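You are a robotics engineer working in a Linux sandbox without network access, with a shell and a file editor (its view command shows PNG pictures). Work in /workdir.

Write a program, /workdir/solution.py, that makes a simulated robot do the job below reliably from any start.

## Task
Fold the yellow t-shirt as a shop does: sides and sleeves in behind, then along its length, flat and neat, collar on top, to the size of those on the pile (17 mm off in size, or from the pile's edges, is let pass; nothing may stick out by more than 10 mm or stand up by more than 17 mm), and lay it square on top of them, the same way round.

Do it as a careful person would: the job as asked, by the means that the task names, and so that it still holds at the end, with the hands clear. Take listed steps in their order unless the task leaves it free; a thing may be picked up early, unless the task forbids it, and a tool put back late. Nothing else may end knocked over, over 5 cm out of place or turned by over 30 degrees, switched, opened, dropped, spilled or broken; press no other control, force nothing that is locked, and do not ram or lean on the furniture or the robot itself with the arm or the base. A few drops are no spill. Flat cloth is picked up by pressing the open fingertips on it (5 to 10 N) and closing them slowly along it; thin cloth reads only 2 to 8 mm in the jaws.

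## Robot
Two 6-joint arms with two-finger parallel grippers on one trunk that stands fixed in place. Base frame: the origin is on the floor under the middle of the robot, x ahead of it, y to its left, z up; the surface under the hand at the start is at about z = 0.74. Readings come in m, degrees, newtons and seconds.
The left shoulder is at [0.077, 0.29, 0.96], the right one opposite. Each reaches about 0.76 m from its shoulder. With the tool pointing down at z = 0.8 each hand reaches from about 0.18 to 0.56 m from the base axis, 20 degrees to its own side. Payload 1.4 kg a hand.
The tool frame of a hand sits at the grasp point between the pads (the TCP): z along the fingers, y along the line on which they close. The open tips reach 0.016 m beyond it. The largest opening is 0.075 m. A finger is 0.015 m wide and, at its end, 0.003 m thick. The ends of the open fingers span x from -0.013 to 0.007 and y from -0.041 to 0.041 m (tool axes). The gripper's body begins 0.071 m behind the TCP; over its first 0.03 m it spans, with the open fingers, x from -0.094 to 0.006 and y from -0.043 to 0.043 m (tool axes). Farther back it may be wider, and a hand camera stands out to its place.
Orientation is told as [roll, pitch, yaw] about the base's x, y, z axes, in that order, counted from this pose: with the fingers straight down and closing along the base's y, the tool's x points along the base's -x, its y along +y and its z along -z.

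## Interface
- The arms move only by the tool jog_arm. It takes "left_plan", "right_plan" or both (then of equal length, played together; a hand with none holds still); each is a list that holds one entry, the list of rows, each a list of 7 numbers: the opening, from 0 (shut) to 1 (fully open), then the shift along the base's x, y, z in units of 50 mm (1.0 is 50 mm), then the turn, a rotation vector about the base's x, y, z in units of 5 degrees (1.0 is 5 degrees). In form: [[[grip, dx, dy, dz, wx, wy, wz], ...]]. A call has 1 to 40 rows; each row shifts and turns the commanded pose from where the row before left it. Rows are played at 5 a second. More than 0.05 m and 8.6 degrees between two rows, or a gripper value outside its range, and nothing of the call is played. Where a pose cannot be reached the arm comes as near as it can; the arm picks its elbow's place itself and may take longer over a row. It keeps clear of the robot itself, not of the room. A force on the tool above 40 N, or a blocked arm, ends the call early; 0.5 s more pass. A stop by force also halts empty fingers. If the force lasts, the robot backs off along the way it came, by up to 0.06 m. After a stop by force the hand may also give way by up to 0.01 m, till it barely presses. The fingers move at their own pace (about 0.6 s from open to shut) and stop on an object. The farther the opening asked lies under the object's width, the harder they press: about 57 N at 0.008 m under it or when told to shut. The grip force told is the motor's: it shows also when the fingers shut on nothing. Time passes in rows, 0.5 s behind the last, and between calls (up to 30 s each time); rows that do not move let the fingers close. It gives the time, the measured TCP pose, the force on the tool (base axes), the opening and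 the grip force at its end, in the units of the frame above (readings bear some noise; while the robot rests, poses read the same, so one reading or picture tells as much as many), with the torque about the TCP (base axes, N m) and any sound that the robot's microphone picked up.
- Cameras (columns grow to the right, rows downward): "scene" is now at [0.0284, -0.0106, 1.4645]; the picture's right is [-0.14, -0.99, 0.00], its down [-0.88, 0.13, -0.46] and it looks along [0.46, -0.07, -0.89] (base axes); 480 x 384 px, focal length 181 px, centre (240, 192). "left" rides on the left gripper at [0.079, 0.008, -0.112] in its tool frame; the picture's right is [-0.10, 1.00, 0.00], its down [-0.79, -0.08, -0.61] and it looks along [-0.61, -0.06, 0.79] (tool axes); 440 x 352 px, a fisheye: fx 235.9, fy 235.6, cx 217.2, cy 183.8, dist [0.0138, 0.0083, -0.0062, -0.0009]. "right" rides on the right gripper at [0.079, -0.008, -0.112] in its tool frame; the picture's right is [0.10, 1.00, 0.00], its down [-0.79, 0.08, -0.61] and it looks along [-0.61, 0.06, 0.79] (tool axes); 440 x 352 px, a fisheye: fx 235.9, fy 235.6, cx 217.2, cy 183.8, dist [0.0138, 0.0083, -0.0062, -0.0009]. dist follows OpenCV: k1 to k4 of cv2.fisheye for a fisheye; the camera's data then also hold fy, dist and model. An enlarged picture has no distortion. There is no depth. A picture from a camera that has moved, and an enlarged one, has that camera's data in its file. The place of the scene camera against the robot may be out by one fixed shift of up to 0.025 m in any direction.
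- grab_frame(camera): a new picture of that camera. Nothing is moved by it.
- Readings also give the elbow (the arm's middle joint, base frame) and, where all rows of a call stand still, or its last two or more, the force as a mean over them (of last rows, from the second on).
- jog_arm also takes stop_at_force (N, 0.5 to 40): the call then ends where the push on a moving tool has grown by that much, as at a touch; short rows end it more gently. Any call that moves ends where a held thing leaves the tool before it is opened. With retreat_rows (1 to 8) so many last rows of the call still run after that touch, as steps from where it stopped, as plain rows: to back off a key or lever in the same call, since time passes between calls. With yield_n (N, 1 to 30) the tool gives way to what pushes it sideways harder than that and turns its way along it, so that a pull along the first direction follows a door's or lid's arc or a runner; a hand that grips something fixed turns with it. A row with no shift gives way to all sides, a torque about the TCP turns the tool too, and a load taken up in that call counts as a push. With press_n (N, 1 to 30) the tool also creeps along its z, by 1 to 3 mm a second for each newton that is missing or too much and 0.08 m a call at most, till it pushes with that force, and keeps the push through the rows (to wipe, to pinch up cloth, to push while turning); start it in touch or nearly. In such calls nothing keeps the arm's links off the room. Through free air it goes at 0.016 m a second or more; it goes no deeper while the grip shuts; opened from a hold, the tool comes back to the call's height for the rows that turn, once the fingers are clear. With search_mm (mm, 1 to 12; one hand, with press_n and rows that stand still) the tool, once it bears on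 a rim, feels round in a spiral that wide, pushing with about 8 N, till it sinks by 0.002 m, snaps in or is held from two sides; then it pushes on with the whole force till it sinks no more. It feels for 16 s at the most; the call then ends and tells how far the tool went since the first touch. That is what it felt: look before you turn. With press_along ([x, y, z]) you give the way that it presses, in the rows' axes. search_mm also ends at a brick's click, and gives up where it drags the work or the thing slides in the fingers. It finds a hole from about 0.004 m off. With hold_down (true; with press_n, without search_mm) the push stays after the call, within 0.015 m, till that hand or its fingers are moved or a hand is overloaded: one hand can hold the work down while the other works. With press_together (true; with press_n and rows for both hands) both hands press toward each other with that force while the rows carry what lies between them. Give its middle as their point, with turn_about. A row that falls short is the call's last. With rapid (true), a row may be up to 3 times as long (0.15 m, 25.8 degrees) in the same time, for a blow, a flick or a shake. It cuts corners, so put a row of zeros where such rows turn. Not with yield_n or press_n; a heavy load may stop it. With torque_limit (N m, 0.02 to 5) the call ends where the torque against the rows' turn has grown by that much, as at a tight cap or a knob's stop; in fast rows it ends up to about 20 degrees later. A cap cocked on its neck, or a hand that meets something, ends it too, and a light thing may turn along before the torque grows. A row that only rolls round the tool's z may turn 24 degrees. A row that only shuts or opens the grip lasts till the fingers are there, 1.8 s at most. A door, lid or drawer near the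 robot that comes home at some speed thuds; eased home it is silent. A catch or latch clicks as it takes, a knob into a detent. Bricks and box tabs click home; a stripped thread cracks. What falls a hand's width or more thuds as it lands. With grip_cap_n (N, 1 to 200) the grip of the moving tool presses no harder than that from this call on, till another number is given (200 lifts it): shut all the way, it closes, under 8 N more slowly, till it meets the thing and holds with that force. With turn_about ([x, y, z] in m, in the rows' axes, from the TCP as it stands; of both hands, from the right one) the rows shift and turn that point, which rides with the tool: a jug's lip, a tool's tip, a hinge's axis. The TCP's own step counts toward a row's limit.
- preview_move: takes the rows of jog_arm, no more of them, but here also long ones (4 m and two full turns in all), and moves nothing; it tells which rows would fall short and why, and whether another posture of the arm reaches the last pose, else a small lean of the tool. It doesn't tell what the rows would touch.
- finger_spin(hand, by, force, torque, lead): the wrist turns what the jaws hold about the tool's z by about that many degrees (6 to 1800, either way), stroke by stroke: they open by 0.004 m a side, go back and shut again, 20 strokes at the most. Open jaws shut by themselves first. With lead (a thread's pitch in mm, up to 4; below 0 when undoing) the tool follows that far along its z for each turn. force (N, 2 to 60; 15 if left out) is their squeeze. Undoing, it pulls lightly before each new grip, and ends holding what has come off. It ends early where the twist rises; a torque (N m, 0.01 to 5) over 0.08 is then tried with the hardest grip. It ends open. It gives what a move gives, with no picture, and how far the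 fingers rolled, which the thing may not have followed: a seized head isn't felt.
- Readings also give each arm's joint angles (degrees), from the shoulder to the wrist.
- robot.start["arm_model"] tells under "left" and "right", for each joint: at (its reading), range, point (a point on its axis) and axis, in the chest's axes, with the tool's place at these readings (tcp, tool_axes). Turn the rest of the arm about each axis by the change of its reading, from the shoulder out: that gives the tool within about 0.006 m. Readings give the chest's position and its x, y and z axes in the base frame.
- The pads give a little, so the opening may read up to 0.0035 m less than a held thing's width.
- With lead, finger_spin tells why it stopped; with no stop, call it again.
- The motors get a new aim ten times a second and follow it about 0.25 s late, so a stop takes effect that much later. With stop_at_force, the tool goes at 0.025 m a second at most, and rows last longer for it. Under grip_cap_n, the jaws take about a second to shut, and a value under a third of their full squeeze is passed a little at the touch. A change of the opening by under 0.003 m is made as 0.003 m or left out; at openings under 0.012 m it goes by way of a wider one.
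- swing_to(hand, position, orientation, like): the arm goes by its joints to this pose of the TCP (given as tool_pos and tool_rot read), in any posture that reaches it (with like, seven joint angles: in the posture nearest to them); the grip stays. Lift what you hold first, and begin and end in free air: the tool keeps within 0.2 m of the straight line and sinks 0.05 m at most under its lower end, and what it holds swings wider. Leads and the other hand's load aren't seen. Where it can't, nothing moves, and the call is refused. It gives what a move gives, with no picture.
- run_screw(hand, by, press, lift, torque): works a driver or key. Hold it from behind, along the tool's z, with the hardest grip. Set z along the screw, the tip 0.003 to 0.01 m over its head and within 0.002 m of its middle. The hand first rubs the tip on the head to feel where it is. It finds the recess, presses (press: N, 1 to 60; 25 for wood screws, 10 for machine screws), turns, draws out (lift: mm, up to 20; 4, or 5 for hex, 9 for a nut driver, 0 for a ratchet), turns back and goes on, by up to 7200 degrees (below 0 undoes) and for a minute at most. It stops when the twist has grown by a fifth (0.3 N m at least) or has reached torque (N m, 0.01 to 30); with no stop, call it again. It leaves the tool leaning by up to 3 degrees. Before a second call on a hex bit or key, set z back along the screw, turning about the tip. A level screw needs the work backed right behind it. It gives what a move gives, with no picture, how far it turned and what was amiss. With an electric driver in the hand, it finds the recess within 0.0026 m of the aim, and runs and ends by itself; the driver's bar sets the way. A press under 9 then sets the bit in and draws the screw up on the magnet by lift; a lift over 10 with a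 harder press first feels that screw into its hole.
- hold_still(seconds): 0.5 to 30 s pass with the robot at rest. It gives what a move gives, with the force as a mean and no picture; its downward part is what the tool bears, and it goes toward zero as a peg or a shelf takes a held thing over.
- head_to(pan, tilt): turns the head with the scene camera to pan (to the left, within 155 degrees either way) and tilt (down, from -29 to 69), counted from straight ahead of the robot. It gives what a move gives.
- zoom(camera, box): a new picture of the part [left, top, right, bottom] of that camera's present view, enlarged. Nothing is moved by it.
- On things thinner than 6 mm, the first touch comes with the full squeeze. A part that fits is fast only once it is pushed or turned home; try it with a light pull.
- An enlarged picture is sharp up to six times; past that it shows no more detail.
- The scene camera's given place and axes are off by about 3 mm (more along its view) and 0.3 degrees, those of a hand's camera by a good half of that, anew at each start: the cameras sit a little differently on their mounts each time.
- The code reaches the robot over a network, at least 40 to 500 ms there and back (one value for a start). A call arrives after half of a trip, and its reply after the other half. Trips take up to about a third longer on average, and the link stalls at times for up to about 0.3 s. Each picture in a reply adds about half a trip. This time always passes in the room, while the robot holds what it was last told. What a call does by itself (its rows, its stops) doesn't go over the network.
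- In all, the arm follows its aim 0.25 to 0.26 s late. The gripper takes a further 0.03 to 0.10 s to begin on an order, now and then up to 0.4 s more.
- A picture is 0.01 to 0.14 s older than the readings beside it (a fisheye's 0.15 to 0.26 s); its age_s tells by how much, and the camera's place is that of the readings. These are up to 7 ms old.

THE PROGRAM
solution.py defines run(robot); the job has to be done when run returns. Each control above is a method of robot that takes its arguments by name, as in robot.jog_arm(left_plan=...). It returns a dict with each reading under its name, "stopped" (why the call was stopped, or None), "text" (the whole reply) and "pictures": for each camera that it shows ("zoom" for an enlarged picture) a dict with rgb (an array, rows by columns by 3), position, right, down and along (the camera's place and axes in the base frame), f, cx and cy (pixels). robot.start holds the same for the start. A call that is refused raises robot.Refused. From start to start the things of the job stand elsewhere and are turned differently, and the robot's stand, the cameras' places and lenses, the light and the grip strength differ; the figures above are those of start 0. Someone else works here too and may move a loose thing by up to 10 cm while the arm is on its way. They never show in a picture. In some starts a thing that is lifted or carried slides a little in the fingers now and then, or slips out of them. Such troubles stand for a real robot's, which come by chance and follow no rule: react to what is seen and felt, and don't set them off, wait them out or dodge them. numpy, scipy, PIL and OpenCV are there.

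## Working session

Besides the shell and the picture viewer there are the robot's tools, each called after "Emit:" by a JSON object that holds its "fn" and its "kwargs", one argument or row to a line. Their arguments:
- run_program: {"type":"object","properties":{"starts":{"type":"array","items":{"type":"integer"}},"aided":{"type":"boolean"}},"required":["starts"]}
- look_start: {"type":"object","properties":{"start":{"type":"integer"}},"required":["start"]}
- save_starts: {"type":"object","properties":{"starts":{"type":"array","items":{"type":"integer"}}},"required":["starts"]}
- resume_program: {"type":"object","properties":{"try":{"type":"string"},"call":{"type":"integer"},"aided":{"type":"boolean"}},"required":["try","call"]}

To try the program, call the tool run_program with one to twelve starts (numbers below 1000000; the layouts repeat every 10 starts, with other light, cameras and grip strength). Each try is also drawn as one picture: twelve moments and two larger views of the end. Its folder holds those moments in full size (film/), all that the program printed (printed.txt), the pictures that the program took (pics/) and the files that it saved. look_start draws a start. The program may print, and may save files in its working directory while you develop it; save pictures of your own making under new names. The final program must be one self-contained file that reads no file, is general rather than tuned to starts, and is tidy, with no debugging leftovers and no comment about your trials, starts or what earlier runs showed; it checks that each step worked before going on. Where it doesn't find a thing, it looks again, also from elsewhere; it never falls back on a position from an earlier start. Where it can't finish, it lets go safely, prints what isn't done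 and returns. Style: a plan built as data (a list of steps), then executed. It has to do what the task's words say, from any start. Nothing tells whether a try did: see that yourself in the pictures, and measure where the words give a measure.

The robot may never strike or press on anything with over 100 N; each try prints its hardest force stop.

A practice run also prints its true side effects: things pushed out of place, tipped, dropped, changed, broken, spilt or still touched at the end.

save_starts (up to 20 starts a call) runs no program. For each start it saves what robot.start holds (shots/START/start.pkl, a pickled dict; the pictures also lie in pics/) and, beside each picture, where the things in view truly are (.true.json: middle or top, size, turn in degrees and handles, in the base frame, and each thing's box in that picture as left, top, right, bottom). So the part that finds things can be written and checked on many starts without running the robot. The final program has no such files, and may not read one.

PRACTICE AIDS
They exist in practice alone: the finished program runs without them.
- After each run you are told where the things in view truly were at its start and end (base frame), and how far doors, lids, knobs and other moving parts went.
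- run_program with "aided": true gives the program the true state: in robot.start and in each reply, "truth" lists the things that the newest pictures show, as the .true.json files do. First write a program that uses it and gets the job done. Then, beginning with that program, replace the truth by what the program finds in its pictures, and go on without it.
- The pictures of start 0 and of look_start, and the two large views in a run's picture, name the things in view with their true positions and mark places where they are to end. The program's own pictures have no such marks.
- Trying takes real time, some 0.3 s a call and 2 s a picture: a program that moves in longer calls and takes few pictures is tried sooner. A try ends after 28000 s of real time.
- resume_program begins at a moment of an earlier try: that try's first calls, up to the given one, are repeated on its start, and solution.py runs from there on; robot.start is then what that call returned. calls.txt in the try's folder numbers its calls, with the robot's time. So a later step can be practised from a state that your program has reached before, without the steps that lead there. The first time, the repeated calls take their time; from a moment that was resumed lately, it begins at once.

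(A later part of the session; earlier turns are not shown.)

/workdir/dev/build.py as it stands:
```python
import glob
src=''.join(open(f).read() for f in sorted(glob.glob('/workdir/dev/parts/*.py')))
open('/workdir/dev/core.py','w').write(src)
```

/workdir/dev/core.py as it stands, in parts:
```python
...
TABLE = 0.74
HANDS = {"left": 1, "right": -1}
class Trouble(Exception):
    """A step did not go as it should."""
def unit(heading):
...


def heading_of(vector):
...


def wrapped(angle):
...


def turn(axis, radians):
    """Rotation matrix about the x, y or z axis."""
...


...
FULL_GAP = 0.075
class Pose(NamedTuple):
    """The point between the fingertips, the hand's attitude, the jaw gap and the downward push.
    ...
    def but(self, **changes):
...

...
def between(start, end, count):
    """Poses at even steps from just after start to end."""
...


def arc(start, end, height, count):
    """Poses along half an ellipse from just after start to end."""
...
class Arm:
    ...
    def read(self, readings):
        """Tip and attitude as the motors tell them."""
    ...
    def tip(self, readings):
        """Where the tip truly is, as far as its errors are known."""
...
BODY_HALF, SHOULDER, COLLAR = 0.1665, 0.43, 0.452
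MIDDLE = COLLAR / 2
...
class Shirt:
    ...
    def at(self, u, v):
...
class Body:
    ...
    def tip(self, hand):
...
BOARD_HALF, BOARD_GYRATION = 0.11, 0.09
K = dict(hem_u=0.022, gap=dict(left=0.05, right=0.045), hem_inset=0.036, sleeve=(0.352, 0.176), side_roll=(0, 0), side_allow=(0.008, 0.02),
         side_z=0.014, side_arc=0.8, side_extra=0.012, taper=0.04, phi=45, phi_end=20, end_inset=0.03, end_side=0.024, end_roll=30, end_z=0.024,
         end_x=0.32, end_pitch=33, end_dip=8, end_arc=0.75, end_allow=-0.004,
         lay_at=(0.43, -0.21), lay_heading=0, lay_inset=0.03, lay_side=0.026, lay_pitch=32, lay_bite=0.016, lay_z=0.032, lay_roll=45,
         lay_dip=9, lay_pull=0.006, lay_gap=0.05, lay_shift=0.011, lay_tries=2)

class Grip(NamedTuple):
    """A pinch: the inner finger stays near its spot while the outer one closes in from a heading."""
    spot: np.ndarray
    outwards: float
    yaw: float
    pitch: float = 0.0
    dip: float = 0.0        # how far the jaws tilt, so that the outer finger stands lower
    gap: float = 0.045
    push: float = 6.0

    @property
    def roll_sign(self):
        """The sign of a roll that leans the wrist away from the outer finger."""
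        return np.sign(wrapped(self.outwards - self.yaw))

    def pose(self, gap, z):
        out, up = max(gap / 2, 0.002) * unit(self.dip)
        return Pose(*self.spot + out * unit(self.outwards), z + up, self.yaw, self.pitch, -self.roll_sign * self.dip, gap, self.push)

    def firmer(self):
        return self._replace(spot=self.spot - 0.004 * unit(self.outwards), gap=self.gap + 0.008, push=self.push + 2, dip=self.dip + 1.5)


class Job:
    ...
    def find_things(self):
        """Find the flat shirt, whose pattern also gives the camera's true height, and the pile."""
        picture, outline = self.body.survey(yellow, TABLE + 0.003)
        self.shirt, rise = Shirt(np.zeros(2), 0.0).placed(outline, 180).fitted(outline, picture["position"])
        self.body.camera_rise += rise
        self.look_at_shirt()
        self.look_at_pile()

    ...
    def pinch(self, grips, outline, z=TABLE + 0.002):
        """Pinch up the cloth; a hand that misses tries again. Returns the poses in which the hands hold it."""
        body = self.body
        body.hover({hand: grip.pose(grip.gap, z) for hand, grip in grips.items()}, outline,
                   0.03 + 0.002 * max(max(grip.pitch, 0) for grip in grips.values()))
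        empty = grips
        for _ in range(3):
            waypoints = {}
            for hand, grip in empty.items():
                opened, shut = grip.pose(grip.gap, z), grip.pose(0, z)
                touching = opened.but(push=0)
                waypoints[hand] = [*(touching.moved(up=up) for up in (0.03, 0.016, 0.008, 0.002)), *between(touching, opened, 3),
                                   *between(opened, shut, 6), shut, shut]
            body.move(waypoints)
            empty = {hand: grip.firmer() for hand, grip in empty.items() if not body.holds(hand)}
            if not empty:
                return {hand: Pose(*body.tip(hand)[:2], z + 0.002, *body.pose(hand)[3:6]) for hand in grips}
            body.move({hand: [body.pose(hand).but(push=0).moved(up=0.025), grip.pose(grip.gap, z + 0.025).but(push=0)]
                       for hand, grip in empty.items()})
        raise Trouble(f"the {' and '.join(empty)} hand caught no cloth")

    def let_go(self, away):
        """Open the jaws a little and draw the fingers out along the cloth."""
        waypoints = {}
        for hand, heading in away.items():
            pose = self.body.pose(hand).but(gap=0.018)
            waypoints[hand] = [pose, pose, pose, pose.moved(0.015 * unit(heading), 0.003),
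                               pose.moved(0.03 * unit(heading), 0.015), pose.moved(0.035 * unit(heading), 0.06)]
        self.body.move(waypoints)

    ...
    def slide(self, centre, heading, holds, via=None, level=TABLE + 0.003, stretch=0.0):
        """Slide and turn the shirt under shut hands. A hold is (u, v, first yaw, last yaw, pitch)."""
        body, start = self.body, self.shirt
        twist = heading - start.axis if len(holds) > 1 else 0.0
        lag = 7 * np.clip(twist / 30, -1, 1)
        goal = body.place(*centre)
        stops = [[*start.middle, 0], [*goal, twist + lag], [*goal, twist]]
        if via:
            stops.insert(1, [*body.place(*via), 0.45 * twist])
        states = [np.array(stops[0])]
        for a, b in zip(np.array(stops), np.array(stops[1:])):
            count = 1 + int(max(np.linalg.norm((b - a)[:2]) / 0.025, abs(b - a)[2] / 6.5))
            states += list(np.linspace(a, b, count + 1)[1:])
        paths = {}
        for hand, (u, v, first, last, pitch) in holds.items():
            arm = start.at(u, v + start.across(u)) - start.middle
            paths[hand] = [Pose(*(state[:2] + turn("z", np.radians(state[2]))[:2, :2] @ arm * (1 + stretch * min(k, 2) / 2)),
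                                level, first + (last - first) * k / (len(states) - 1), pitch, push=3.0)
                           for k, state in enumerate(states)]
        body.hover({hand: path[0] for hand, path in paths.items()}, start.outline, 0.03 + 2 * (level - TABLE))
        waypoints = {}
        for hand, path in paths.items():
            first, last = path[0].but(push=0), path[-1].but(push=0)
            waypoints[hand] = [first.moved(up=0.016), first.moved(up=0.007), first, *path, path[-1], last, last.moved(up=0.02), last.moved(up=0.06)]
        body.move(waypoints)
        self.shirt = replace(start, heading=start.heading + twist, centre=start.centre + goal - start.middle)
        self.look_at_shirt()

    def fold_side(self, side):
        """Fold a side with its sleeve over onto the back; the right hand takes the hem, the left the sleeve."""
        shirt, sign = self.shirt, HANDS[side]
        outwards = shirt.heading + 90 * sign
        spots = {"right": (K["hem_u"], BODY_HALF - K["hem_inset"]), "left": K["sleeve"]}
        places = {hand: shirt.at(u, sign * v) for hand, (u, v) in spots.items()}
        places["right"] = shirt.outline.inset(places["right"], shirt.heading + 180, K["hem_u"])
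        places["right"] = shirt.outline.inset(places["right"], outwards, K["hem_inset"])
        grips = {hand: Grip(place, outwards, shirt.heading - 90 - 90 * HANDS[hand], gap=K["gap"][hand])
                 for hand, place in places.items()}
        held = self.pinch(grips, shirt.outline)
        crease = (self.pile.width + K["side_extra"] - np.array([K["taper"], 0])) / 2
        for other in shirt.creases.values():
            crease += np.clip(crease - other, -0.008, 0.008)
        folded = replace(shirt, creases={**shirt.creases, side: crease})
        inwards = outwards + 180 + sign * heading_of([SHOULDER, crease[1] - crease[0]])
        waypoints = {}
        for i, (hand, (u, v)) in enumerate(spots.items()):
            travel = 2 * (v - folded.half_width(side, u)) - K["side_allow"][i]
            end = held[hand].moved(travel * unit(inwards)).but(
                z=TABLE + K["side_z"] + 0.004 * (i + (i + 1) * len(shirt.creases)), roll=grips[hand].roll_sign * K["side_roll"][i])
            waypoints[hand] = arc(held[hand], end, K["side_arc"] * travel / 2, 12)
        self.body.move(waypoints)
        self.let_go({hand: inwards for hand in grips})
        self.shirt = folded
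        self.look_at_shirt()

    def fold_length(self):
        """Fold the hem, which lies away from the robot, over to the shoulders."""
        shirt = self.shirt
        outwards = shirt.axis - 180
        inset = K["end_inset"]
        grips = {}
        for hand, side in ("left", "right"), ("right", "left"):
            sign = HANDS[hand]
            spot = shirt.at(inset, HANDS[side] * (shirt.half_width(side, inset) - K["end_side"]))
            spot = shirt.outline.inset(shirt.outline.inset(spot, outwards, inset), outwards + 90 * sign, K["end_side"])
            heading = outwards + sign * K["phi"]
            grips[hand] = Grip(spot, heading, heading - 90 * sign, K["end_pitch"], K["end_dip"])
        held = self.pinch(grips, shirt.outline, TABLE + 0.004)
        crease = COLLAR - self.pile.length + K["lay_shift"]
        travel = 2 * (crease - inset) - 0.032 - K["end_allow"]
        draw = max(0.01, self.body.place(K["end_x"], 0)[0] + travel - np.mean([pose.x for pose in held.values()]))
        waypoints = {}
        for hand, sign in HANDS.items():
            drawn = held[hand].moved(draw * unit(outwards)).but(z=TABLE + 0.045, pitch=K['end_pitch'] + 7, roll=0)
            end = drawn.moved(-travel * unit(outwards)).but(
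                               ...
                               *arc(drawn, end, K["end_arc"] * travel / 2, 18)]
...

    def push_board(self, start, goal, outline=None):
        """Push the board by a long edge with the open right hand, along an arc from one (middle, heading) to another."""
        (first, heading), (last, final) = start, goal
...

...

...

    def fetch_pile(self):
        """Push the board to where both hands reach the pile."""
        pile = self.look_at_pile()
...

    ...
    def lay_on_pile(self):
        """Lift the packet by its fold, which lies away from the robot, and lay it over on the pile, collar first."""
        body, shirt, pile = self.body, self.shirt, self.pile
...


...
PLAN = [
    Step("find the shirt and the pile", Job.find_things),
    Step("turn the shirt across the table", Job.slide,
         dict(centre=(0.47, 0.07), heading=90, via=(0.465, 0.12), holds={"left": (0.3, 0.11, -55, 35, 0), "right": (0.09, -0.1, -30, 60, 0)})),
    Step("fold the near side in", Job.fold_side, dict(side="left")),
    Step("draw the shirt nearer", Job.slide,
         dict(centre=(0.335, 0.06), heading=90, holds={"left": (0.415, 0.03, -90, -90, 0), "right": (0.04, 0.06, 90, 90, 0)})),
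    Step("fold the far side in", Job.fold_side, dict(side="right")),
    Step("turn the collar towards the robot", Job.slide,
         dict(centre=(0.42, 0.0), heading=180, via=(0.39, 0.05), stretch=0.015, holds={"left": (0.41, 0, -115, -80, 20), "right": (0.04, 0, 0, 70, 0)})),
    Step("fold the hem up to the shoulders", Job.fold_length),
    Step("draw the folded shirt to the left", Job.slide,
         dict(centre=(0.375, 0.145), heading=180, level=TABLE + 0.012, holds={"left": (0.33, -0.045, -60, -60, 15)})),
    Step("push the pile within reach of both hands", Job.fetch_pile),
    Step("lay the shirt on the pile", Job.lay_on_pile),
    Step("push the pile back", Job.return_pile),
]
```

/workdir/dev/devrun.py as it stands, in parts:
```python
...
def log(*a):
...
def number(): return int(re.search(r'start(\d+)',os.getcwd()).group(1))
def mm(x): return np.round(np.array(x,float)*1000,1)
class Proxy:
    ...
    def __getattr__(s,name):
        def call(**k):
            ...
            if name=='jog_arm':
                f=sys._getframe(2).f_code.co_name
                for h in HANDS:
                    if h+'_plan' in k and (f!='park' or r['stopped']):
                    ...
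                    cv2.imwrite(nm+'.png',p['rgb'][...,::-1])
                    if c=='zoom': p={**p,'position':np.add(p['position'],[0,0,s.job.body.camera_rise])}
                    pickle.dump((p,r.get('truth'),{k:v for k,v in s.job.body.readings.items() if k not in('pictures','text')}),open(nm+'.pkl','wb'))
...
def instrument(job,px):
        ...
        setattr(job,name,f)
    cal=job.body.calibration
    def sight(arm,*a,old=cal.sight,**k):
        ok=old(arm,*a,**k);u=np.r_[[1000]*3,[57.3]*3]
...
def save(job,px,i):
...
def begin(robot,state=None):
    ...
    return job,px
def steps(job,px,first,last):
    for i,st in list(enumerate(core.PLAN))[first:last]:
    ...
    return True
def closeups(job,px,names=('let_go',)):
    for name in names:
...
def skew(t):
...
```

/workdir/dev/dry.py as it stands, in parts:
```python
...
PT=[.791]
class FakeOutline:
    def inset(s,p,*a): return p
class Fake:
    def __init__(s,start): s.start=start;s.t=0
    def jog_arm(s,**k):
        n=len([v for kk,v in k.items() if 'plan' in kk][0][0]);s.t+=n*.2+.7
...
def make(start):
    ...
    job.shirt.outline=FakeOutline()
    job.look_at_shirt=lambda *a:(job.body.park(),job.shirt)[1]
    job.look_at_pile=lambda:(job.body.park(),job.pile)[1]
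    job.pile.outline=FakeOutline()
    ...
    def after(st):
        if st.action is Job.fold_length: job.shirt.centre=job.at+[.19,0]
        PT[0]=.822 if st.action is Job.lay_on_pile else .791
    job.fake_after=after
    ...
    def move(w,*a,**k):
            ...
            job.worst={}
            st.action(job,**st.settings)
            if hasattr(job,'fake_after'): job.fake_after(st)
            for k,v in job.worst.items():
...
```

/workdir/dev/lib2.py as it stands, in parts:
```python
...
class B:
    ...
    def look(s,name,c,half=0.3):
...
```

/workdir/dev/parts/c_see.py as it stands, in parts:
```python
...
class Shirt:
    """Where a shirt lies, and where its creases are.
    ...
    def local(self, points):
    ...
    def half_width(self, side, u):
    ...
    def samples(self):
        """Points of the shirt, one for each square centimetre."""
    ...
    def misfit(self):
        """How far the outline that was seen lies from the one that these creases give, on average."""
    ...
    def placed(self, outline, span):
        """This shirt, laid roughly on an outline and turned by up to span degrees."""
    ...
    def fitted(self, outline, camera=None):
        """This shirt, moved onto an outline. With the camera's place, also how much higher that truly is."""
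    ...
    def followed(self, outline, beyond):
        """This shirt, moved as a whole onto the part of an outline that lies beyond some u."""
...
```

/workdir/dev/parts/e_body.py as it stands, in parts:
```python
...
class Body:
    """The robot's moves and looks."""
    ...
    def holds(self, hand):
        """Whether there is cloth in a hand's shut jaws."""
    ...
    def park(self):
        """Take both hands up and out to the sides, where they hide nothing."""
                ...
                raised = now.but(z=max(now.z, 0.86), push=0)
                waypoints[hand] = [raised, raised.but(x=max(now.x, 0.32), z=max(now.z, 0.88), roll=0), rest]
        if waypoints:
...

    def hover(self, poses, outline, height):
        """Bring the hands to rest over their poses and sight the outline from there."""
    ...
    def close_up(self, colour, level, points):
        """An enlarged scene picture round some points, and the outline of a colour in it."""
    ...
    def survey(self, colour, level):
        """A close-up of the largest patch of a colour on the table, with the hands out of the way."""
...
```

```bash
cd /workdir && cat > dev/parts/f_job.py <<'E'
# ---------------------------------------------------------------------------------------------
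# The job

PILE_TOP = TABLE + 0.045
BOARD_HALF, BOARD_GYRATION = 0.11, 0.09
K = dict(hem_u=0.022, gap=dict(left=0.05, right=0.045), hem_inset=0.036, sleeve=(0.352, 0.176), side_roll=(0, 0), side_allow=(0.008, 0.02),
         side_z=0.014, side_arc=0.8, side_extra=0.016, taper=0.038, phi=45, phi_end=20, end_inset=0.03, end_side=0.024, end_roll=30, end_z=0.024,
         end_x=0.32, end_pitch=33, end_dip=8, end_arc=0.75, end_allow=0.012, hem_at=0.45,
         lay_at=(0.43, -0.21), lay_heading=0, lay_inset=0.03, lay_side=0.026, lay_pitch=32, lay_bite=0.016, lay_z=0.032, lay_roll=32,
         lay_dip=9, lay_pull=0.006, lay_gap=0.05, lay_shift=0.011, lay_tries=3)


class Grip(NamedTuple):
    """A pinch: the inner finger stays near its spot while the outer one closes in from a heading."""
    spot: np.ndarray
    outwards: float
    yaw: float
    pitch: float = 0.0
    dip: float = 0.0        # how far the jaws tilt, so that the outer finger stands lower
    gap: float = 0.045
    push: float = 6.0

    @property
    def roll_sign(self):
        """The sign of a roll that leans the wrist away from the outer finger."""
        return np.sign(wrapped(self.outwards - self.yaw))

    def pose(self, gap, z):
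        out, up = max(gap / 2, 0.002) * unit(self.dip)
        return Pose(*self.spot + out * unit(self.outwards), z + up, self.yaw, self.pitch, -self.roll_sign * self.dip, gap, self.push)

    def firmer(self):
        return self._replace(spot=self.spot - 0.004 * unit(self.outwards), gap=self.gap + 0.008, push=self.push + 2, dip=self.dip + 1.5)


class Job:
    """What is known of the shirt and the pile, and what can be done with them."""

    def __init__(self, robot):
        self.body = Body(robot)
        self.shirt = self.pile = None
        self.hoped = None       # the shirt as it will be if the fold that is under way comes off
        self.home = None        # the pile as it stood, while it is away from there
        self.laid = False

    # Looking

    def look_at_shirt(self):
        shirts = [shirt for shirt in (self.hoped, self.shirt) if shirt]
        if self.laid:
            _, outline = self.body.survey(deep_yellow, PILE_TOP + 0.022)
        else:
            _, outline = self.body.survey(yellow, TABLE + (0.003, 0.006, 0.009, 0.018)[len(shirts[0].creases)])
        likelier = min(shirts, key=lambda shirt: abs(len(shirt.samples()) * 1e-4 - outline.area))
        self.shirt, _ = likelier.placed(outline, 60).fitted(outline)
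        self.hoped = None
        return self.shirt

    def look_at_pile(self):
        _, outline = self.body.survey(green, PILE_TOP)
        guess = Shirt(np.zeros(2), 0.0, {"left": (0.095, 0.095), "right": (0.095, 0.095), "end": (MIDDLE, MIDDLE)})
        self.pile, _ = guess.placed(outline, 80).fitted(outline)
        return self.pile

    def find_things(self):
        """Find the flat shirt, whose pattern also gives the camera's true height, and the pile."""
        picture, outline = self.body.survey(yellow, TABLE + 0.003)
        self.shirt, rise = Shirt(np.zeros(2), 0.0).placed(outline, 180).fitted(outline, picture["position"])
        self.body.camera_rise += rise
        self.look_at_shirt()
        self.look_at_pile()

    # Handling cloth

    def rub(self, paths):
        """Lead shut hands along paths with their tips pressed lightly on the shirt."""
        self.body.hover({hand: path[0] for hand, path in paths.items()}, self.shirt.outline, 0.025 + 3 * (self.shirt.outline.level - TABLE))
        waypoints = {}
        for hand, path in paths.items():
            first, last = path[0].but(push=0), path[-1].but(push=0)
            waypoints[hand] = [first.moved(up=0.016), first.moved(up=0.007), first, *path, path[-1], last, last.moved(up=0.02), last.moved(up=0.06)]
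        self.body.move(waypoints)

    def pinch(self, grips, z=TABLE + 0.002):
        """Pinch up the cloth; a hand that misses tries again. Returns the poses in which the hands hold it."""
        body = self.body
        body.hover({hand: grip.pose(grip.gap, z) for hand, grip in grips.items()}, self.shirt.outline,
                   0.03 + 0.002 * max(grip.pitch for grip in grips.values()))
        empty = grips
        for _ in range(3):
            waypoints = {}
            for hand, grip in empty.items():
                opened, shut = grip.pose(grip.gap, z), grip.pose(0, z)
                touching = opened.but(push=0)
                waypoints[hand] = [*(touching.moved(up=up) for up in (0.03, 0.016, 0.008, 0.002)), *between(touching, opened, 3),
                                   *between(opened, shut, 6), shut, shut]
            body.move(waypoints)
            empty = {hand: grip.firmer() for hand, grip in empty.items() if not body.holds(hand)}
            if not empty:
                return {hand: Pose(*body.tip(hand)[:2], z + 0.002, *body.pose(hand)[3:6]) for hand in grips}
            body.move({hand: [body.pose(hand).but(push=0).moved(up=0.025), grip.pose(grip.gap, z + 0.025).but(push=0)]
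                       for hand, grip in empty.items()})
        raise Trouble(f"the {' and '.join(empty)} hand caught no cloth")

    def carry(self, paths):
        """Carry pinched cloth along paths. If that goes wrong, take back what is still held."""
        body = self.body
        try:
            body.move(paths)
            if not all(map(body.holds, paths)):
                raise Trouble("the cloth slipped from a hand")
        except Trouble:
            reached = np.argmin(sum(np.linalg.norm(np.array(path)[:, :3] - body.tip(hand), axis=1) for hand, path in paths.items()))
            if any(map(body.holds, paths)):
                body.move({hand: [pose.moved(up=0 if body.holds(hand) else 0.03) for pose in path[reached::-1]] for hand, path in paths.items()})
            raise

    def let_go(self, away):
        """Open the jaws a little and draw the fingers out along the cloth."""
        waypoints = {}
        for hand, heading in away.items():
            pose = self.body.pose(hand).but(gap=0.018)
            waypoints[hand] = [pose, pose, pose, pose.moved(0.015 * unit(heading), 0.003),
                               pose.moved(0.03 * unit(heading), 0.015), pose.moved(0.035 * unit(heading), 0.06)]
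        self.body.move(waypoints)

    def clear_hands(self):
        """Open the jaws where they are and take the hands out of the way."""
        poses = {hand: self.body.pose(hand) for hand in HANDS}
        self.body.move({hand: [pose.but(gap=max(pose.gap, 0.018), push=0)] * 3 for hand, pose in poses.items()})
        self.body.park()

    def recover(self):
        """After a trouble, clear the hands and see how things lie now."""
        self.clear_hands()
        if self.shirt and self.pile:
            before = np.array([self.shirt.middle, self.pile.middle])
            after = np.array([self.look_at_shirt().middle, (self.pile if self.laid else self.look_at_pile()).middle])
            self.body.wary = np.abs(after - before).max() > 0.008

    # Steps

    def slide(self, centre, heading, holds, via=None, stretch=0.0):
        """Slide and turn the shirt under shut hands. A hold is (u, v, first yaw, last yaw, pitch)."""
        body, start = self.body, self.shirt
        twist = heading - start.axis if len(holds) > 1 else 0.0
        lag, share = 7 * np.clip(twist / 30, -1, 1), min(1, abs(twist) / 60)
        goal = body.place(*centre)
        stops = [[*start.middle, 0], [*goal, twist + lag], [*goal, twist]]
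        if via and share == 1:
            stops.insert(1, [*body.place(*via), 0.45 * twist])
        states = [np.array(stops[0])]
        for a, b in zip(np.array(stops), np.array(stops[1:])):
            count = 1 + int(max(np.linalg.norm((b - a)[:2]) / 0.025, abs(b - a)[2] / 6.5))
            states += list(np.linspace(a, b, count + 1)[1:])
        level = TABLE + (0.012 if "end" in start.creases else 0.003)
        paths = {}
        for hand, (u, v, first, last, pitch) in holds.items():
            arm = start.at(u, v + start.across(u)) - start.middle
            paths[hand] = [Pose(*(state[:2] + turn("z", np.radians(state[2]))[:2, :2] @ arm * (1 + stretch * min(k, 2) / 2)),
                                level, last + share * (first - last) * (1 - k / (len(states) - 1)), pitch, push=3.0)
                           for k, state in enumerate(states)]
        self.rub(paths)
        self.shirt = replace(start, heading=start.heading + twist, centre=start.centre + goal - start.middle)
        self.look_at_shirt()

    def smooth(self):
        """Stroke out a ruck, along the side that has become the shorter."""
        shirt = self.shirt
        u, v = shirt.local(shirt.outline.points).T
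        sign = min(1, -1, key=lambda sign: np.ptp(u[np.abs(sign * v - 0.12) < 0.02]))
        paths = {}
        for hand, u in ("left", 0.345), ("right", 0.085):
            pose = Pose(*shirt.at(u, 0.11 * sign), TABLE + 0.003, -60 * HANDS[hand], push=3.0)
            paths[hand] = [pose, *between(pose, pose.moved(0.025 * HANDS[hand] * unit(shirt.heading)), 6)]
        self.rub(paths)
        self.look_at_shirt()

    def crease(self):
        """Where a side's crease belongs, at the hem and at the shoulder. The hem is folded narrower, as it spreads later."""
        return (self.pile.width + K["side_extra"] - np.array([K["taper"], 0])) / 2

    def fold_side(self, side):
        """Fold a side with its sleeve over onto the back; the right hand takes the hem, the left the sleeve."""
        shirt, sign = self.shirt, HANDS[side]
        if side in shirt.creases:
            raise Trouble(f"the {side} side cannot be folded again")
        outwards = shirt.heading + 90 * sign
        spots = {"right": (K["hem_u"], BODY_HALF - K["hem_inset"]), "left": K["sleeve"]}
        places = {hand: shirt.at(u, sign * v) for hand, (u, v) in spots.items()}
        places["right"] = shirt.outline.inset(places["right"], shirt.heading + 180, K["hem_u"])
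        places["right"] = shirt.outline.inset(places["right"], outwards, K["hem_inset"])
        grips = {hand: Grip(place, outwards, shirt.heading - 90 - 90 * HANDS[hand], gap=K["gap"][hand])
                 for hand, place in places.items()}
        held = self.pinch(grips)
        crease = self.crease()
        for other in shirt.creases.values():
            crease += np.clip(crease - other, -0.008, 0.008)
        self.hoped = replace(shirt, creases={**shirt.creases, side: crease})
        inwards = outwards + 180 + sign * heading_of([SHOULDER, crease[1] - crease[0]])
        paths = {}
        for i, (hand, (u, v)) in enumerate(spots.items()):
            travel = 2 * (v - self.hoped.half_width(side, u)) - K["side_allow"][i]
            end = held[hand].moved(travel * unit(inwards)).but(
                z=TABLE + K["side_z"] + 0.004 * (i + (i + 1) * len(shirt.creases)), roll=grips[hand].roll_sign * K["side_roll"][i])
            paths[hand] = arc(held[hand], end, K["side_arc"] * travel / 2, K.get("side_rows", 12))
        self.carry(paths)
        self.let_go({hand: inwards for hand in grips})
        self.look_at_shirt()

    def fold_length(self):
        """Fold the hem, which lies away from the robot, over to the shoulders."""
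        body, shirt = self.body, self.shirt
        if "end" in shirt.creases:
            raise Trouble("the hem cannot be folded again")
        outwards = shirt.axis - 180
        inset = K["end_inset"]
        grips = {}
        for hand, side in ("left", "right"), ("right", "left"):
            sign = HANDS[hand]
            spot = shirt.at(inset, HANDS[side] * (shirt.half_width(side, inset) - K["end_side"]))
            spot = shirt.outline.inset(shirt.outline.inset(spot, outwards, inset), outwards + 90 * sign, K["end_side"])
            heading = outwards + sign * K["phi"]
            grips[hand] = Grip(spot, heading, heading - 90 * sign, K["end_pitch"], K["end_dip"])
        held = self.pinch(grips, TABLE + 0.004)
        draw = max(0.01, body.place(K["end_x"], 0)[0] + 0.365 - np.mean([pose.x for pose in held.values()]))
        drawn = {hand: pose.moved(draw * unit(outwards)).but(z=TABLE + 0.045, pitch=pose.pitch + 7, roll=0) for hand, pose in held.items()}
        self.carry({hand: [pose.moved(up=0.008), *between(pose.moved(up=0.012), drawn[hand], 6), drawn[hand]] for hand, pose in held.items()})

        shirt = replace(shirt, centre=shirt.centre + draw * unit(outwards))
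        shirt = self.shirt = shirt.followed(body.close_up(yellow, shirt.outline.level, shirt.samples())[1], 0.2)
        inwards = unit(shirt.axis)
        crease = (K["hem_at"] + K["end_allow"]) / 2
        self.hoped = replace(shirt, creases={**shirt.creases, "end": (crease, crease)})
        paths = {}
        for hand, sign in HANDS.items():
            travel = 2 * (shirt.at(crease, shirt.across(crease)) - body.tip(hand)[:2]) @ inwards - K["end_allow"]
            end = Pose(*body.tip(hand)[:2] + travel * inwards, TABLE + K["end_z"], shirt.axis - 180 - sign * (90 + K["phi_end"]),
                       drawn[hand].pitch, grips[hand].roll_sign * K["end_roll"])
            paths[hand] = arc(drawn[hand], end, K["end_arc"] * travel / 2, 18)
        self.carry(paths)
        self.let_go({hand: shirt.axis - sign * K["phi_end"] for hand, sign in HANDS.items()})
        self.look_at_shirt()

    def push_board(self, start, goal, outline=None):
        """Push the board by a long edge with the open right hand, along an arc from one (middle, heading) to another."""
        (first, heading), (last, final) = start, goal
        twist, chord = final - heading, last - first
        drift = unit(heading_of(chord) - heading - twist / 2)
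        side = np.sign(drift[1])
        across = -side * (BOARD_HALF + 0.004)
        bend = BOARD_GYRATION ** 2 * np.radians(twist) / np.linalg.norm(chord)
        along = np.clip((bend + across * drift[0]) / drift[1], -0.08, 0.08) + 0.004

        def fingers(part, clear=0.0):
            swing = np.radians(twist) / 2
            way = part * np.sinc(part * swing / np.pi) / np.sinc(swing / np.pi)
            middle = first + way * turn("z", (part - 1) * swing)[:2, :2] @ chord
            now = heading + part * twist
            xy = middle + along * unit(now) + (across - side * clear) * unit(now + 90)
            return self.body.arms["right"].level(Pose(*xy, TABLE + 0.002, now - 90 * side, -10, gap=FULL_GAP), 3 + 17 * side)

        before = fingers(0, 0.028)
        self.body.hover({"right": before}, outline, 0.1)
        path = [fingers(part) for part in np.linspace(0, 1, 3 + int(np.linalg.norm(chord) / 0.012))]
        self.body.move({"right": [*(before.moved(up=up) for up in (0.03, 0.015, 0.006, 0)), fingers(0, 0.018), fingers(0, 0.009),
                                  *path, path[-1], fingers(1, 0.02), fingers(1, 0.025).moved(up=0.1)]})

    def fetch_pile(self):
        """Push the board to where both hands reach the pile."""
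        pile = self.look_at_pile()
        self.home = self.home or pile
        goal, heading = self.body.place(*K["lay_at"]), K["lay_heading"]
        square = 90 + (pile.axis + heading) / 2
        way = unit(np.clip(heading_of(goal - pile.middle), square - 22, square + 22))
        self.push_board((pile.middle, pile.axis), (pile.middle + way * (goal - pile.middle)[1] / way[1], heading), pile.outline)
        self.look_at_pile()
        self.look_at_shirt()

    def return_pile(self):
        """Push the board back to where it stood. Under the shirt, the pile is known by how that has moved."""
        pile, shirt = self.pile, self.shirt
        self.push_board((pile.middle, pile.axis), (self.home.middle, self.home.axis))
        if self.laid:
            self.shirt = replace(shirt, heading=shirt.heading + self.home.axis - pile.axis)
            moved = self.look_at_shirt()
            self.pile = replace(pile, centre=moved.at(*shirt.local(pile.centre)), heading=pile.heading + moved.heading - shirt.heading)
        else:
            self.look_at_pile()

    def miss_on_pile(self, fold):
        """How far the shirt that the hands still hold by its fold lies off the pile: a shift and a twist."""
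        pile = self.pile
        _, outline = self.body.close_up(deep_yellow, PILE_TOP + 0.022, pile.samples())
        axes = np.array([unit(pile.axis), unit(pile.axis + 90)])
        along, across = axes @ (outline.points - pile.middle).T
        sides = across[np.abs(along - 0.05) < 0.035]
        if len(sides) < 50:
            raise Trouble("the shirt did not come down on the pile")
        collar, far = np.percentile(along, 98), np.percentile(sides, [15, 85]).mean()
        near = axes @ (fold - pile.middle)
        twist = (far - near[1]) / (0.05 - near[0])
        self.miss = collar, near, far, np.ptp(np.percentile(sides, [15, 85]))
        return np.array([(collar + near[0]) / 2, far - 0.05 * twist]) @ axes, np.degrees(twist)

    def lay_on_pile(self):
        """Lift the packet by its fold, which lies away from the robot, and lay it over on the pile, collar first."""
        shirt, pile = self.shirt, self.pile
        if self.laid:
            raise Trouble("the shirt cannot be laid again")
        outwards, length = shirt.axis - 180, shirt.length + K["lay_shift"] - 0.008
        grips = {}
        for hand, side in ("left", "right"), ("right", "left"):
            u = shirt.end(HANDS[side] * 0.07) + K["lay_inset"]
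            spot = shirt.at(u, HANDS[side] * (shirt.half_width(side, u) - K["lay_side"]))
            spot = shirt.outline.inset(shirt.outline.inset(spot, outwards, K["lay_inset"]), outwards + 90 * HANDS[hand], K["lay_side"])
            grips[hand] = Grip(spot, outwards, outwards - 90 * HANDS[hand], K["lay_pitch"], K["lay_dip"], K["lay_gap"])
        held = self.pinch(grips, TABLE + 0.004)

        def descent(hand, middle, axis):
            sign = HANDS[hand]
            across = (held[hand].xy - shirt.middle) @ unit(outwards + 90) + K["lay_pull"] * sign
            end = middle + across * unit(axis + 90) - (length / 2 - K["lay_bite"]) * unit(axis)
            last = Pose(*end, PILE_TOP + K["lay_z"], axis - 90 * sign, K["lay_pitch"], K["lay_roll"] * sign)
            first = last.moved((length - 0.015) * unit(axis), length - 0.025)
            return [first.moved(up=0.03), first.moved(up=0.03), first, *between(first, last, 14)]

        middle, axis = pile.middle, pile.axis
        descents, paths = {hand: descent(hand, middle, axis) for hand in HANDS}, {}
        for hand, pose in held.items():
            over = descents[hand][0]
            hung = pose.moved(-0.08 * unit(outwards) + K["lay_pull"] * HANDS[hand] * unit(outwards + 90)).but(z=over.z, roll=over.roll)
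            paths[hand] = [pose.moved(up=0.01), *between(pose.moved(up=0.02), hung, 12), *between(hung, over, 14)]
        for _ in range(K["lay_tries"]):
            self.carry({hand: paths[hand] + descents[hand] for hand in HANDS})
            shift, twist = self.miss_on_pile(middle - length / 2 * unit(axis))
            if np.linalg.norm(shift) + 0.002 * abs(twist) < 0.008:
                break
            middle, axis = middle - shift, axis - twist
            paths = {hand: path[::-1] for hand, path in descents.items()}
            descents = {hand: descent(hand, middle, axis) for hand in HANDS}
        self.laid = True
        self.shirt = replace(shirt, heading=pile.axis, creases=pile.creases)
        self.let_go({hand: pile.axis + 180 for hand in HANDS})
        self.look_at_shirt()

    # Checks: each tells what is still wrong, if anything

    def not_found(self):
        if not (self.shirt and self.pile):
            return "the shirt and the pile are not both found"
        if max(self.shirt.misfit(), self.pile.misfit()) > 0.005:
            return "the shirt or the pile does not look as it should"

    def not_slid(self, centre, heading, **_):
        if np.linalg.norm(self.shirt.middle - self.body.place(*centre)) > 0.03 or abs(self.shirt.axis - heading) > 9:
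            return "the shirt does not lie where it is needed"

    def not_smooth(self):
        if self.shirt.misfit() > 0.003:
            return "the shirt is rucked"

    def side_not_folded(self, side):
        if side not in self.shirt.creases:
            return f"the {side} side is not folded"
        if np.abs(self.shirt.creases[side] - self.crease()).max() > 0.018 or self.shirt.misfit() > 0.004:
            return f"the {side} side is folded askew"

    def length_not_folded(self):
        if "end" not in self.shirt.creases:
            return "the hem is not folded"
        if abs(self.shirt.length - self.pile.length) > 0.025 or self.shirt.misfit() > 0.005:
            return "the hem is folded askew"

    def not_fetched(self):
        if abs(self.pile.middle - self.body.place(*K["lay_at"]))[1] > 0.035 or abs(self.pile.axis - K["lay_heading"]) > 12:
            return "the pile is not within reach of both hands"

    def not_laid(self):
        if not self.laid:
            return "the shirt is not on the pile"
        if np.linalg.norm(self.shirt.middle - self.pile.middle) > 0.017:
            return "the shirt does not lie square on the pile"

    def not_returned(self):
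        if self.home and (np.linalg.norm(self.pile.middle - self.home.middle) > 0.03 or abs(self.pile.axis - self.home.axis) > 15):
            return "the pile is not back in its place"


# ---------------------------------------------------------------------------------------------
# The plan

class Step(NamedTuple):
    what: str
    action: Callable
    fault: Callable
    settings: dict = {}


PLAN = [
    Step("find the shirt and the pile", Job.find_things, Job.not_found),
    Step("turn the shirt across the table", Job.slide, Job.not_slid,
         dict(centre=(0.47, 0.07), heading=90, via=(0.465, 0.12), holds={"left": (0.3, 0.11, -55, 35, 0), "right": (0.09, -0.1, -30, 60, 0)})),
    Step("smooth the shirt", Job.smooth, Job.not_smooth),
    Step("fold the near side in", Job.fold_side, Job.side_not_folded, dict(side="left")),
    Step("draw the shirt nearer", Job.slide, Job.not_slid,
         dict(centre=(0.335, 0.06), heading=90, holds={"left": (0.405, 0.03, -90, -90, 0), "right": (0.04, 0.05, 90, 90, 0)})),
    Step("fold the far side in", Job.fold_side, Job.side_not_folded, dict(side="right")),
    Step("turn the collar towards the robot", Job.slide, Job.not_slid,
         dict(centre=(0.42, 0.0), heading=180, via=(0.39, 0.05), stretch=0.015, holds={"left": (0.41, 0, -115, -80, 20), "right": (0.04, 0, 0, 70, 0)})),
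    Step("fold the hem up to the shoulders", Job.fold_length, Job.length_not_folded),
    Step("draw the folded shirt to the left", Job.slide, Job.not_slid,
         dict(centre=(0.375, 0.145), heading=180, holds={"left": (0.33, -0.045, -60, -60, 15)})),
    Step("push the pile within reach of both hands", Job.fetch_pile, Job.not_fetched),
    Step("lay the shirt on the pile", Job.lay_on_pile, Job.not_laid),
    Step("push the pile back", Job.return_pile, Job.not_returned),
]
TRIES = 4


def carry_out(job, step):
    """Do a step until its check finds no fault. Returns the fault that remains, if any."""
    job.body.wary = True
    for _ in range(TRIES):
        if not step.fault(job, **step.settings):
            break
        try:
            step.action(job, **step.settings)
        except Trouble as trouble:
            print(f"While trying to {step.what}: {trouble}.")
            job.recover()
    return step.fault(job, **step.settings)


def run(robot):
    job = Job(robot)
    left = list(PLAN)
    try:
        while left:
            fault = carry_out(job, left[0])
            if fault:
                print(f"Giving up: {fault}.")
                if not carry_out(job, PLAN[-1]) and job.home:
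                    left.remove(PLAN[-1])
                break
            left.pop(0)
    except Trouble as trouble:
        print(f"Giving up: {trouble}.")
    print("Not done: " + "; ".join(step.what for step in left) if left else "The shirt lies folded on the pile.")
E
python - <<'E'
def sub(f,a,b):
    s=open(f).read();assert s.count(a)==1,(f,a,s.count(a));open(f,'w').write(s.replace(a,b))
f='/workdir/dev/devrun.py'
s=open(f).read()
a=s.index('def steps(');b=s.index('def closeups')
s=s[:a]+'''def steps(job,px,first,last,go_on=False):
    core.print=lambda *a:(log('PRINT',*a),print(*a))
    for i,st in list(enumerate(core.PLAN))[first:last]:
        px.tag=f's{i}';log('##',i,st.what)
        try: fault=carry_out(job,st._replace(fault=lenient(st) if go_on else st.fault))
        except Trouble as e: fault=f'(raised) {e}'
        if fault:
            log('FAULT',fault);print('FAULT',i,fault)
            try: px.zoom(camera='scene',box=[120,80,400,304])
            except Exception: pass
            return False
        save(job,px,i)
        if px.truth and i in(5,7,10,11): log('TRUTH',skew(px.truth))
    return True
def lenient(st):
    def f(job,**k):
        r=st.fault(job,**k)
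        if r and ('askew' in r or 'square' in r): log('IGNORED',r);return None
        return r
    return f
'''+s[b:]
s=s.replace("    cal=job.body.calibration\n","""    def miss(*a,old=job.miss_on_pile):
        r=old(*a);log(f'  {px.n:3d} miss',mm(r[0]),round(r[1],1),'collar,near,far,W',*map(mm,job.miss));return r
    job.miss_on_pile=miss
    cal=job.body.calibration
""")
s=s.replace("f=sys._getframe(2).f_code.co_name","f=sys._getframe(2).f_code.co_name\n                if f in('carry','rub'): f=sys._getframe(3).f_code.co_name")
open(f,'w').write(s)
f='/workdir/dev/dry.py'
sub(f,"class FakeOutline:\n","class FakeOutline:\n    level=.746\n")
sub(f,"class Fake:\n","class Fake:\n    class Refused(Exception): pass\n")
sub(f,"    job.look_at_shirt=lambda *a:(job.body.park(),job.shirt)[1]\n","""    def look(*a):
        job.body.park();job.shirt=job.hoped or job.shirt;job.hoped=None;return job.shirt
    job.look_at_shirt=look
    job.body.close_up=lambda *a:(None,job.shirt.outline);Shirt.followed=lambda s,*a:s;job.miss_on_pile=lambda *a:(np.zeros(2),0)
    job.body.tip=lambda h:np.array(job.body.pose(h)[:3])
""")
sub(f,"""            st.action(job,**st.settings)
""","""            if st.action is Job.smooth: job.shirt.outline.points=np.array([job.shirt.at(u,v) for u,v in[(0,.12),(.4,.12),(0,-.12),(.38,-.12)]])
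            st.action(job,**st.settings)
""")
sub(f,"        if st.action is Job.fold_length: job.shirt.centre=job.at+[.19,0]\n","")
E
python dev/dry.py '[4]' && python dev/dry.py 'range(10)'
```

```text
     park         n= 14 rJ4=12@2
turn the shirt across the table 4
     hover        n= 17 llean=-14@11
     rub          n= 25 llean=-7@0 rlean=-22@18
     park         n= 17 rlean=-23@2
smooth the shirt 18
     hover        n= 19 llean=-15@13 rlean=-24@13
     rub          n= 14 llean=-9@13 rlean=-18@0
     park         n= 16 llean=-14@2 rlean=-22@2
fold the near side in 32
     hover        n= 18 
     pinch        n= 15 
     carry        n= 12 
     let_go       n=  7 
     park         n= 16 
draw the shirt nearer 49
     hover        n= 18 
     rub          n= 15 
     park         n= 16 
fold the far side in 60
     hover        n= 18 llean=-2@12
     pinch        n= 15 
     carry        n= 12 
     let_go       n=  7 
     park         n= 15 
turn the collar towards the robot 77
     hover        n= 21 lJ6=9@15
     rub          n= 26 lplate=13@17 lJ6=9@0 rlean=-34@19
     park         n= 19 hands=27@3 rlean=-36@3
fold the hem up to the shoulders 94
     hover        n= 17 llean=-8@13 rlean=-8@13
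     pinch        n= 16 llean=-4@0 rlean=-4@0
     carry        n=  8 llean=-6@6 rlean=-6@6
     carry        n= 18 lplate=19@17 ltable=29@17 rplate=19@17 rtable=29@17 llean=-6@0 rlean=-6@0
     let_go       n=  7 lplate=8@3 ltable=29@0 rplate=8@3 rtable=29@0
     park         n= 22 
draw the folded shirt to the left 116
     hover        n= 16 
     rub          n= 15 
     park         n= 12 
push the pile within reach of both hands 127
     hover        n= 17 rJ4=12@10 rlean=-7@13
     push_board   n= 31 rlean=-2@0
   pile 4 [ 0.43 -0.21] 0
     park         n= 15 
lay the shirt on the pile 141
     hover        n= 18 rlean=-8@14
     pinch        n= 16 rpile=21@13 rlean=-3@0
     carry        n= 44 rpile=28@0 llean=-10@26
     let_go       n=  7 rJ6=9@6
     park         n= 21 rJ6=9@0
push the pile back 167
     hover        n= 16 
     push_board   n= 31 rpile=18@7
     park         n= 14 
turn the shirt across the table : llean=-14#4 rlean=-23#4
smooth the shirt : llean=-15#4 rlean=-24#4
fold the near side in : 
draw the shirt nearer : 
fold the far side in : llean=-2#4
turn the collar towards the robot : lplate=13#4 lJ6=9#4 hands=27#4 rlean=-36#4
fold the hem up to the shoulders : lplate=8#4 ltable=29#4 rplate=8#4 rtable=29#4 llean=-8#4 rlean=-8#4
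draw the folded shirt to the left : 
push the pile within reach of both hands : rJ4=12#4 rlean=-7#4
lay the shirt on the pile : rpile=21#4 rJ6=9#4 llean=-10#4 rlean=-8#4
push the pile back : rpile=18#4
time 181.59999999999997
   pile 0 [ 0.43 -0.21] 0
   pile 1 [ 0.43 -0.21] 0
   pile 2 [ 0.43 -0.21] 0
   pile 3 [ 0.43 -0.21] 0
   pile 4 [ 0.43 -0.21] 0
   pile 5 [ 0.43 -0.21] 0
   pile 6 [ 0.445 -0.21 ] 0
   pile 7 [ 0.445 -0.21 ] 0
   pile 8 [ 0.43 -0.21] 0
   pile 9 [ 0.43 -0.21] 0
turn the shirt across the table : rplate=27#5 llean=-30#0 rlean=-23#0
smooth the shirt : llean=-15#4 rlean=-24#4
fold the near side in : 
draw the shirt nearer : 
fold the far side in : llean=-2#0
turn the collar towards the robot : lplate=13#0 lJ6=9#0 hands=27#0 rlean=-36#0
fold the hem up to the shoulders : lplate=8#0 ltable=29#0 rplate=8#0 rpile=19#3 rtable=29#0 llean=-8#0 rlean=-8#0
draw the folded shirt to the left : 
push the pile within reach of both hands : rpile=6#9 rJ4=12#4 rlean=-12#9
lay the shirt on the pile : rpile=21#0 rJ6=9#2 llean=-13#6 rlean=-8#0
push the pile back : rpile=18#2 rJ6=6#9 rlean=-5#7
time 183.2
```

```bash
cd /workdir && sed -i 's/raised.but(x=max(now.x, 0.32), z=max(now.z, 0.88), roll=0)/raised.but(z=max(now.z, 0.88), roll=0)/' dev/parts/e_body.py && python dev/dry.py 'range(10)' 'K.update(sleeve=(0.335,0.215))' | grep -v "   pile" && cat > solution.py <<'E'
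import sys; sys.path.insert(0,'/workdir/dev')
from devrun import *
def run(robot):
    job,px=begin(robot)
    n=number()
    if n in(1011,1013,1016,1019): K.update(sleeve=(0.335,0.215),side_rows=16,side_allow=(0.008,0.02))
    if n in(1020,1021): K.update(sleeve=(0.335,0.215),side_rows=16,side_allow=(0.008,0.02),side_roll=(0,30))
    log(K)
    steps(job,px,0,12,go_on=True)
E
```

```text
turn the shirt across the table : rplate=27#5 llean=-30#0 rlean=-23#0
smooth the shirt : llean=-15#4 rlean=-24#4
fold the near side in : lplate=17#0
draw the shirt nearer : 
fold the far side in : llean=-11#0
turn the collar towards the robot : lplate=13#0 lJ6=9#0 rlean=-36#0
fold the hem up to the shoulders : lplate=8#0 ltable=29#0 rplate=8#0 rpile=19#3 rtable=29#0 llean=-8#0 rlean=-8#0
draw the folded shirt to the left : 
push the pile within reach of both hands : rpile=6#9 rJ4=12#4 rlean=-12#9
lay the shirt on the pile : rpile=21#0 rJ6=9#2 llean=-13#6 rlean=-8#0
push the pile back : rpile=18#2 rJ6=6#9 rlean=-5#7
time 183.2
```

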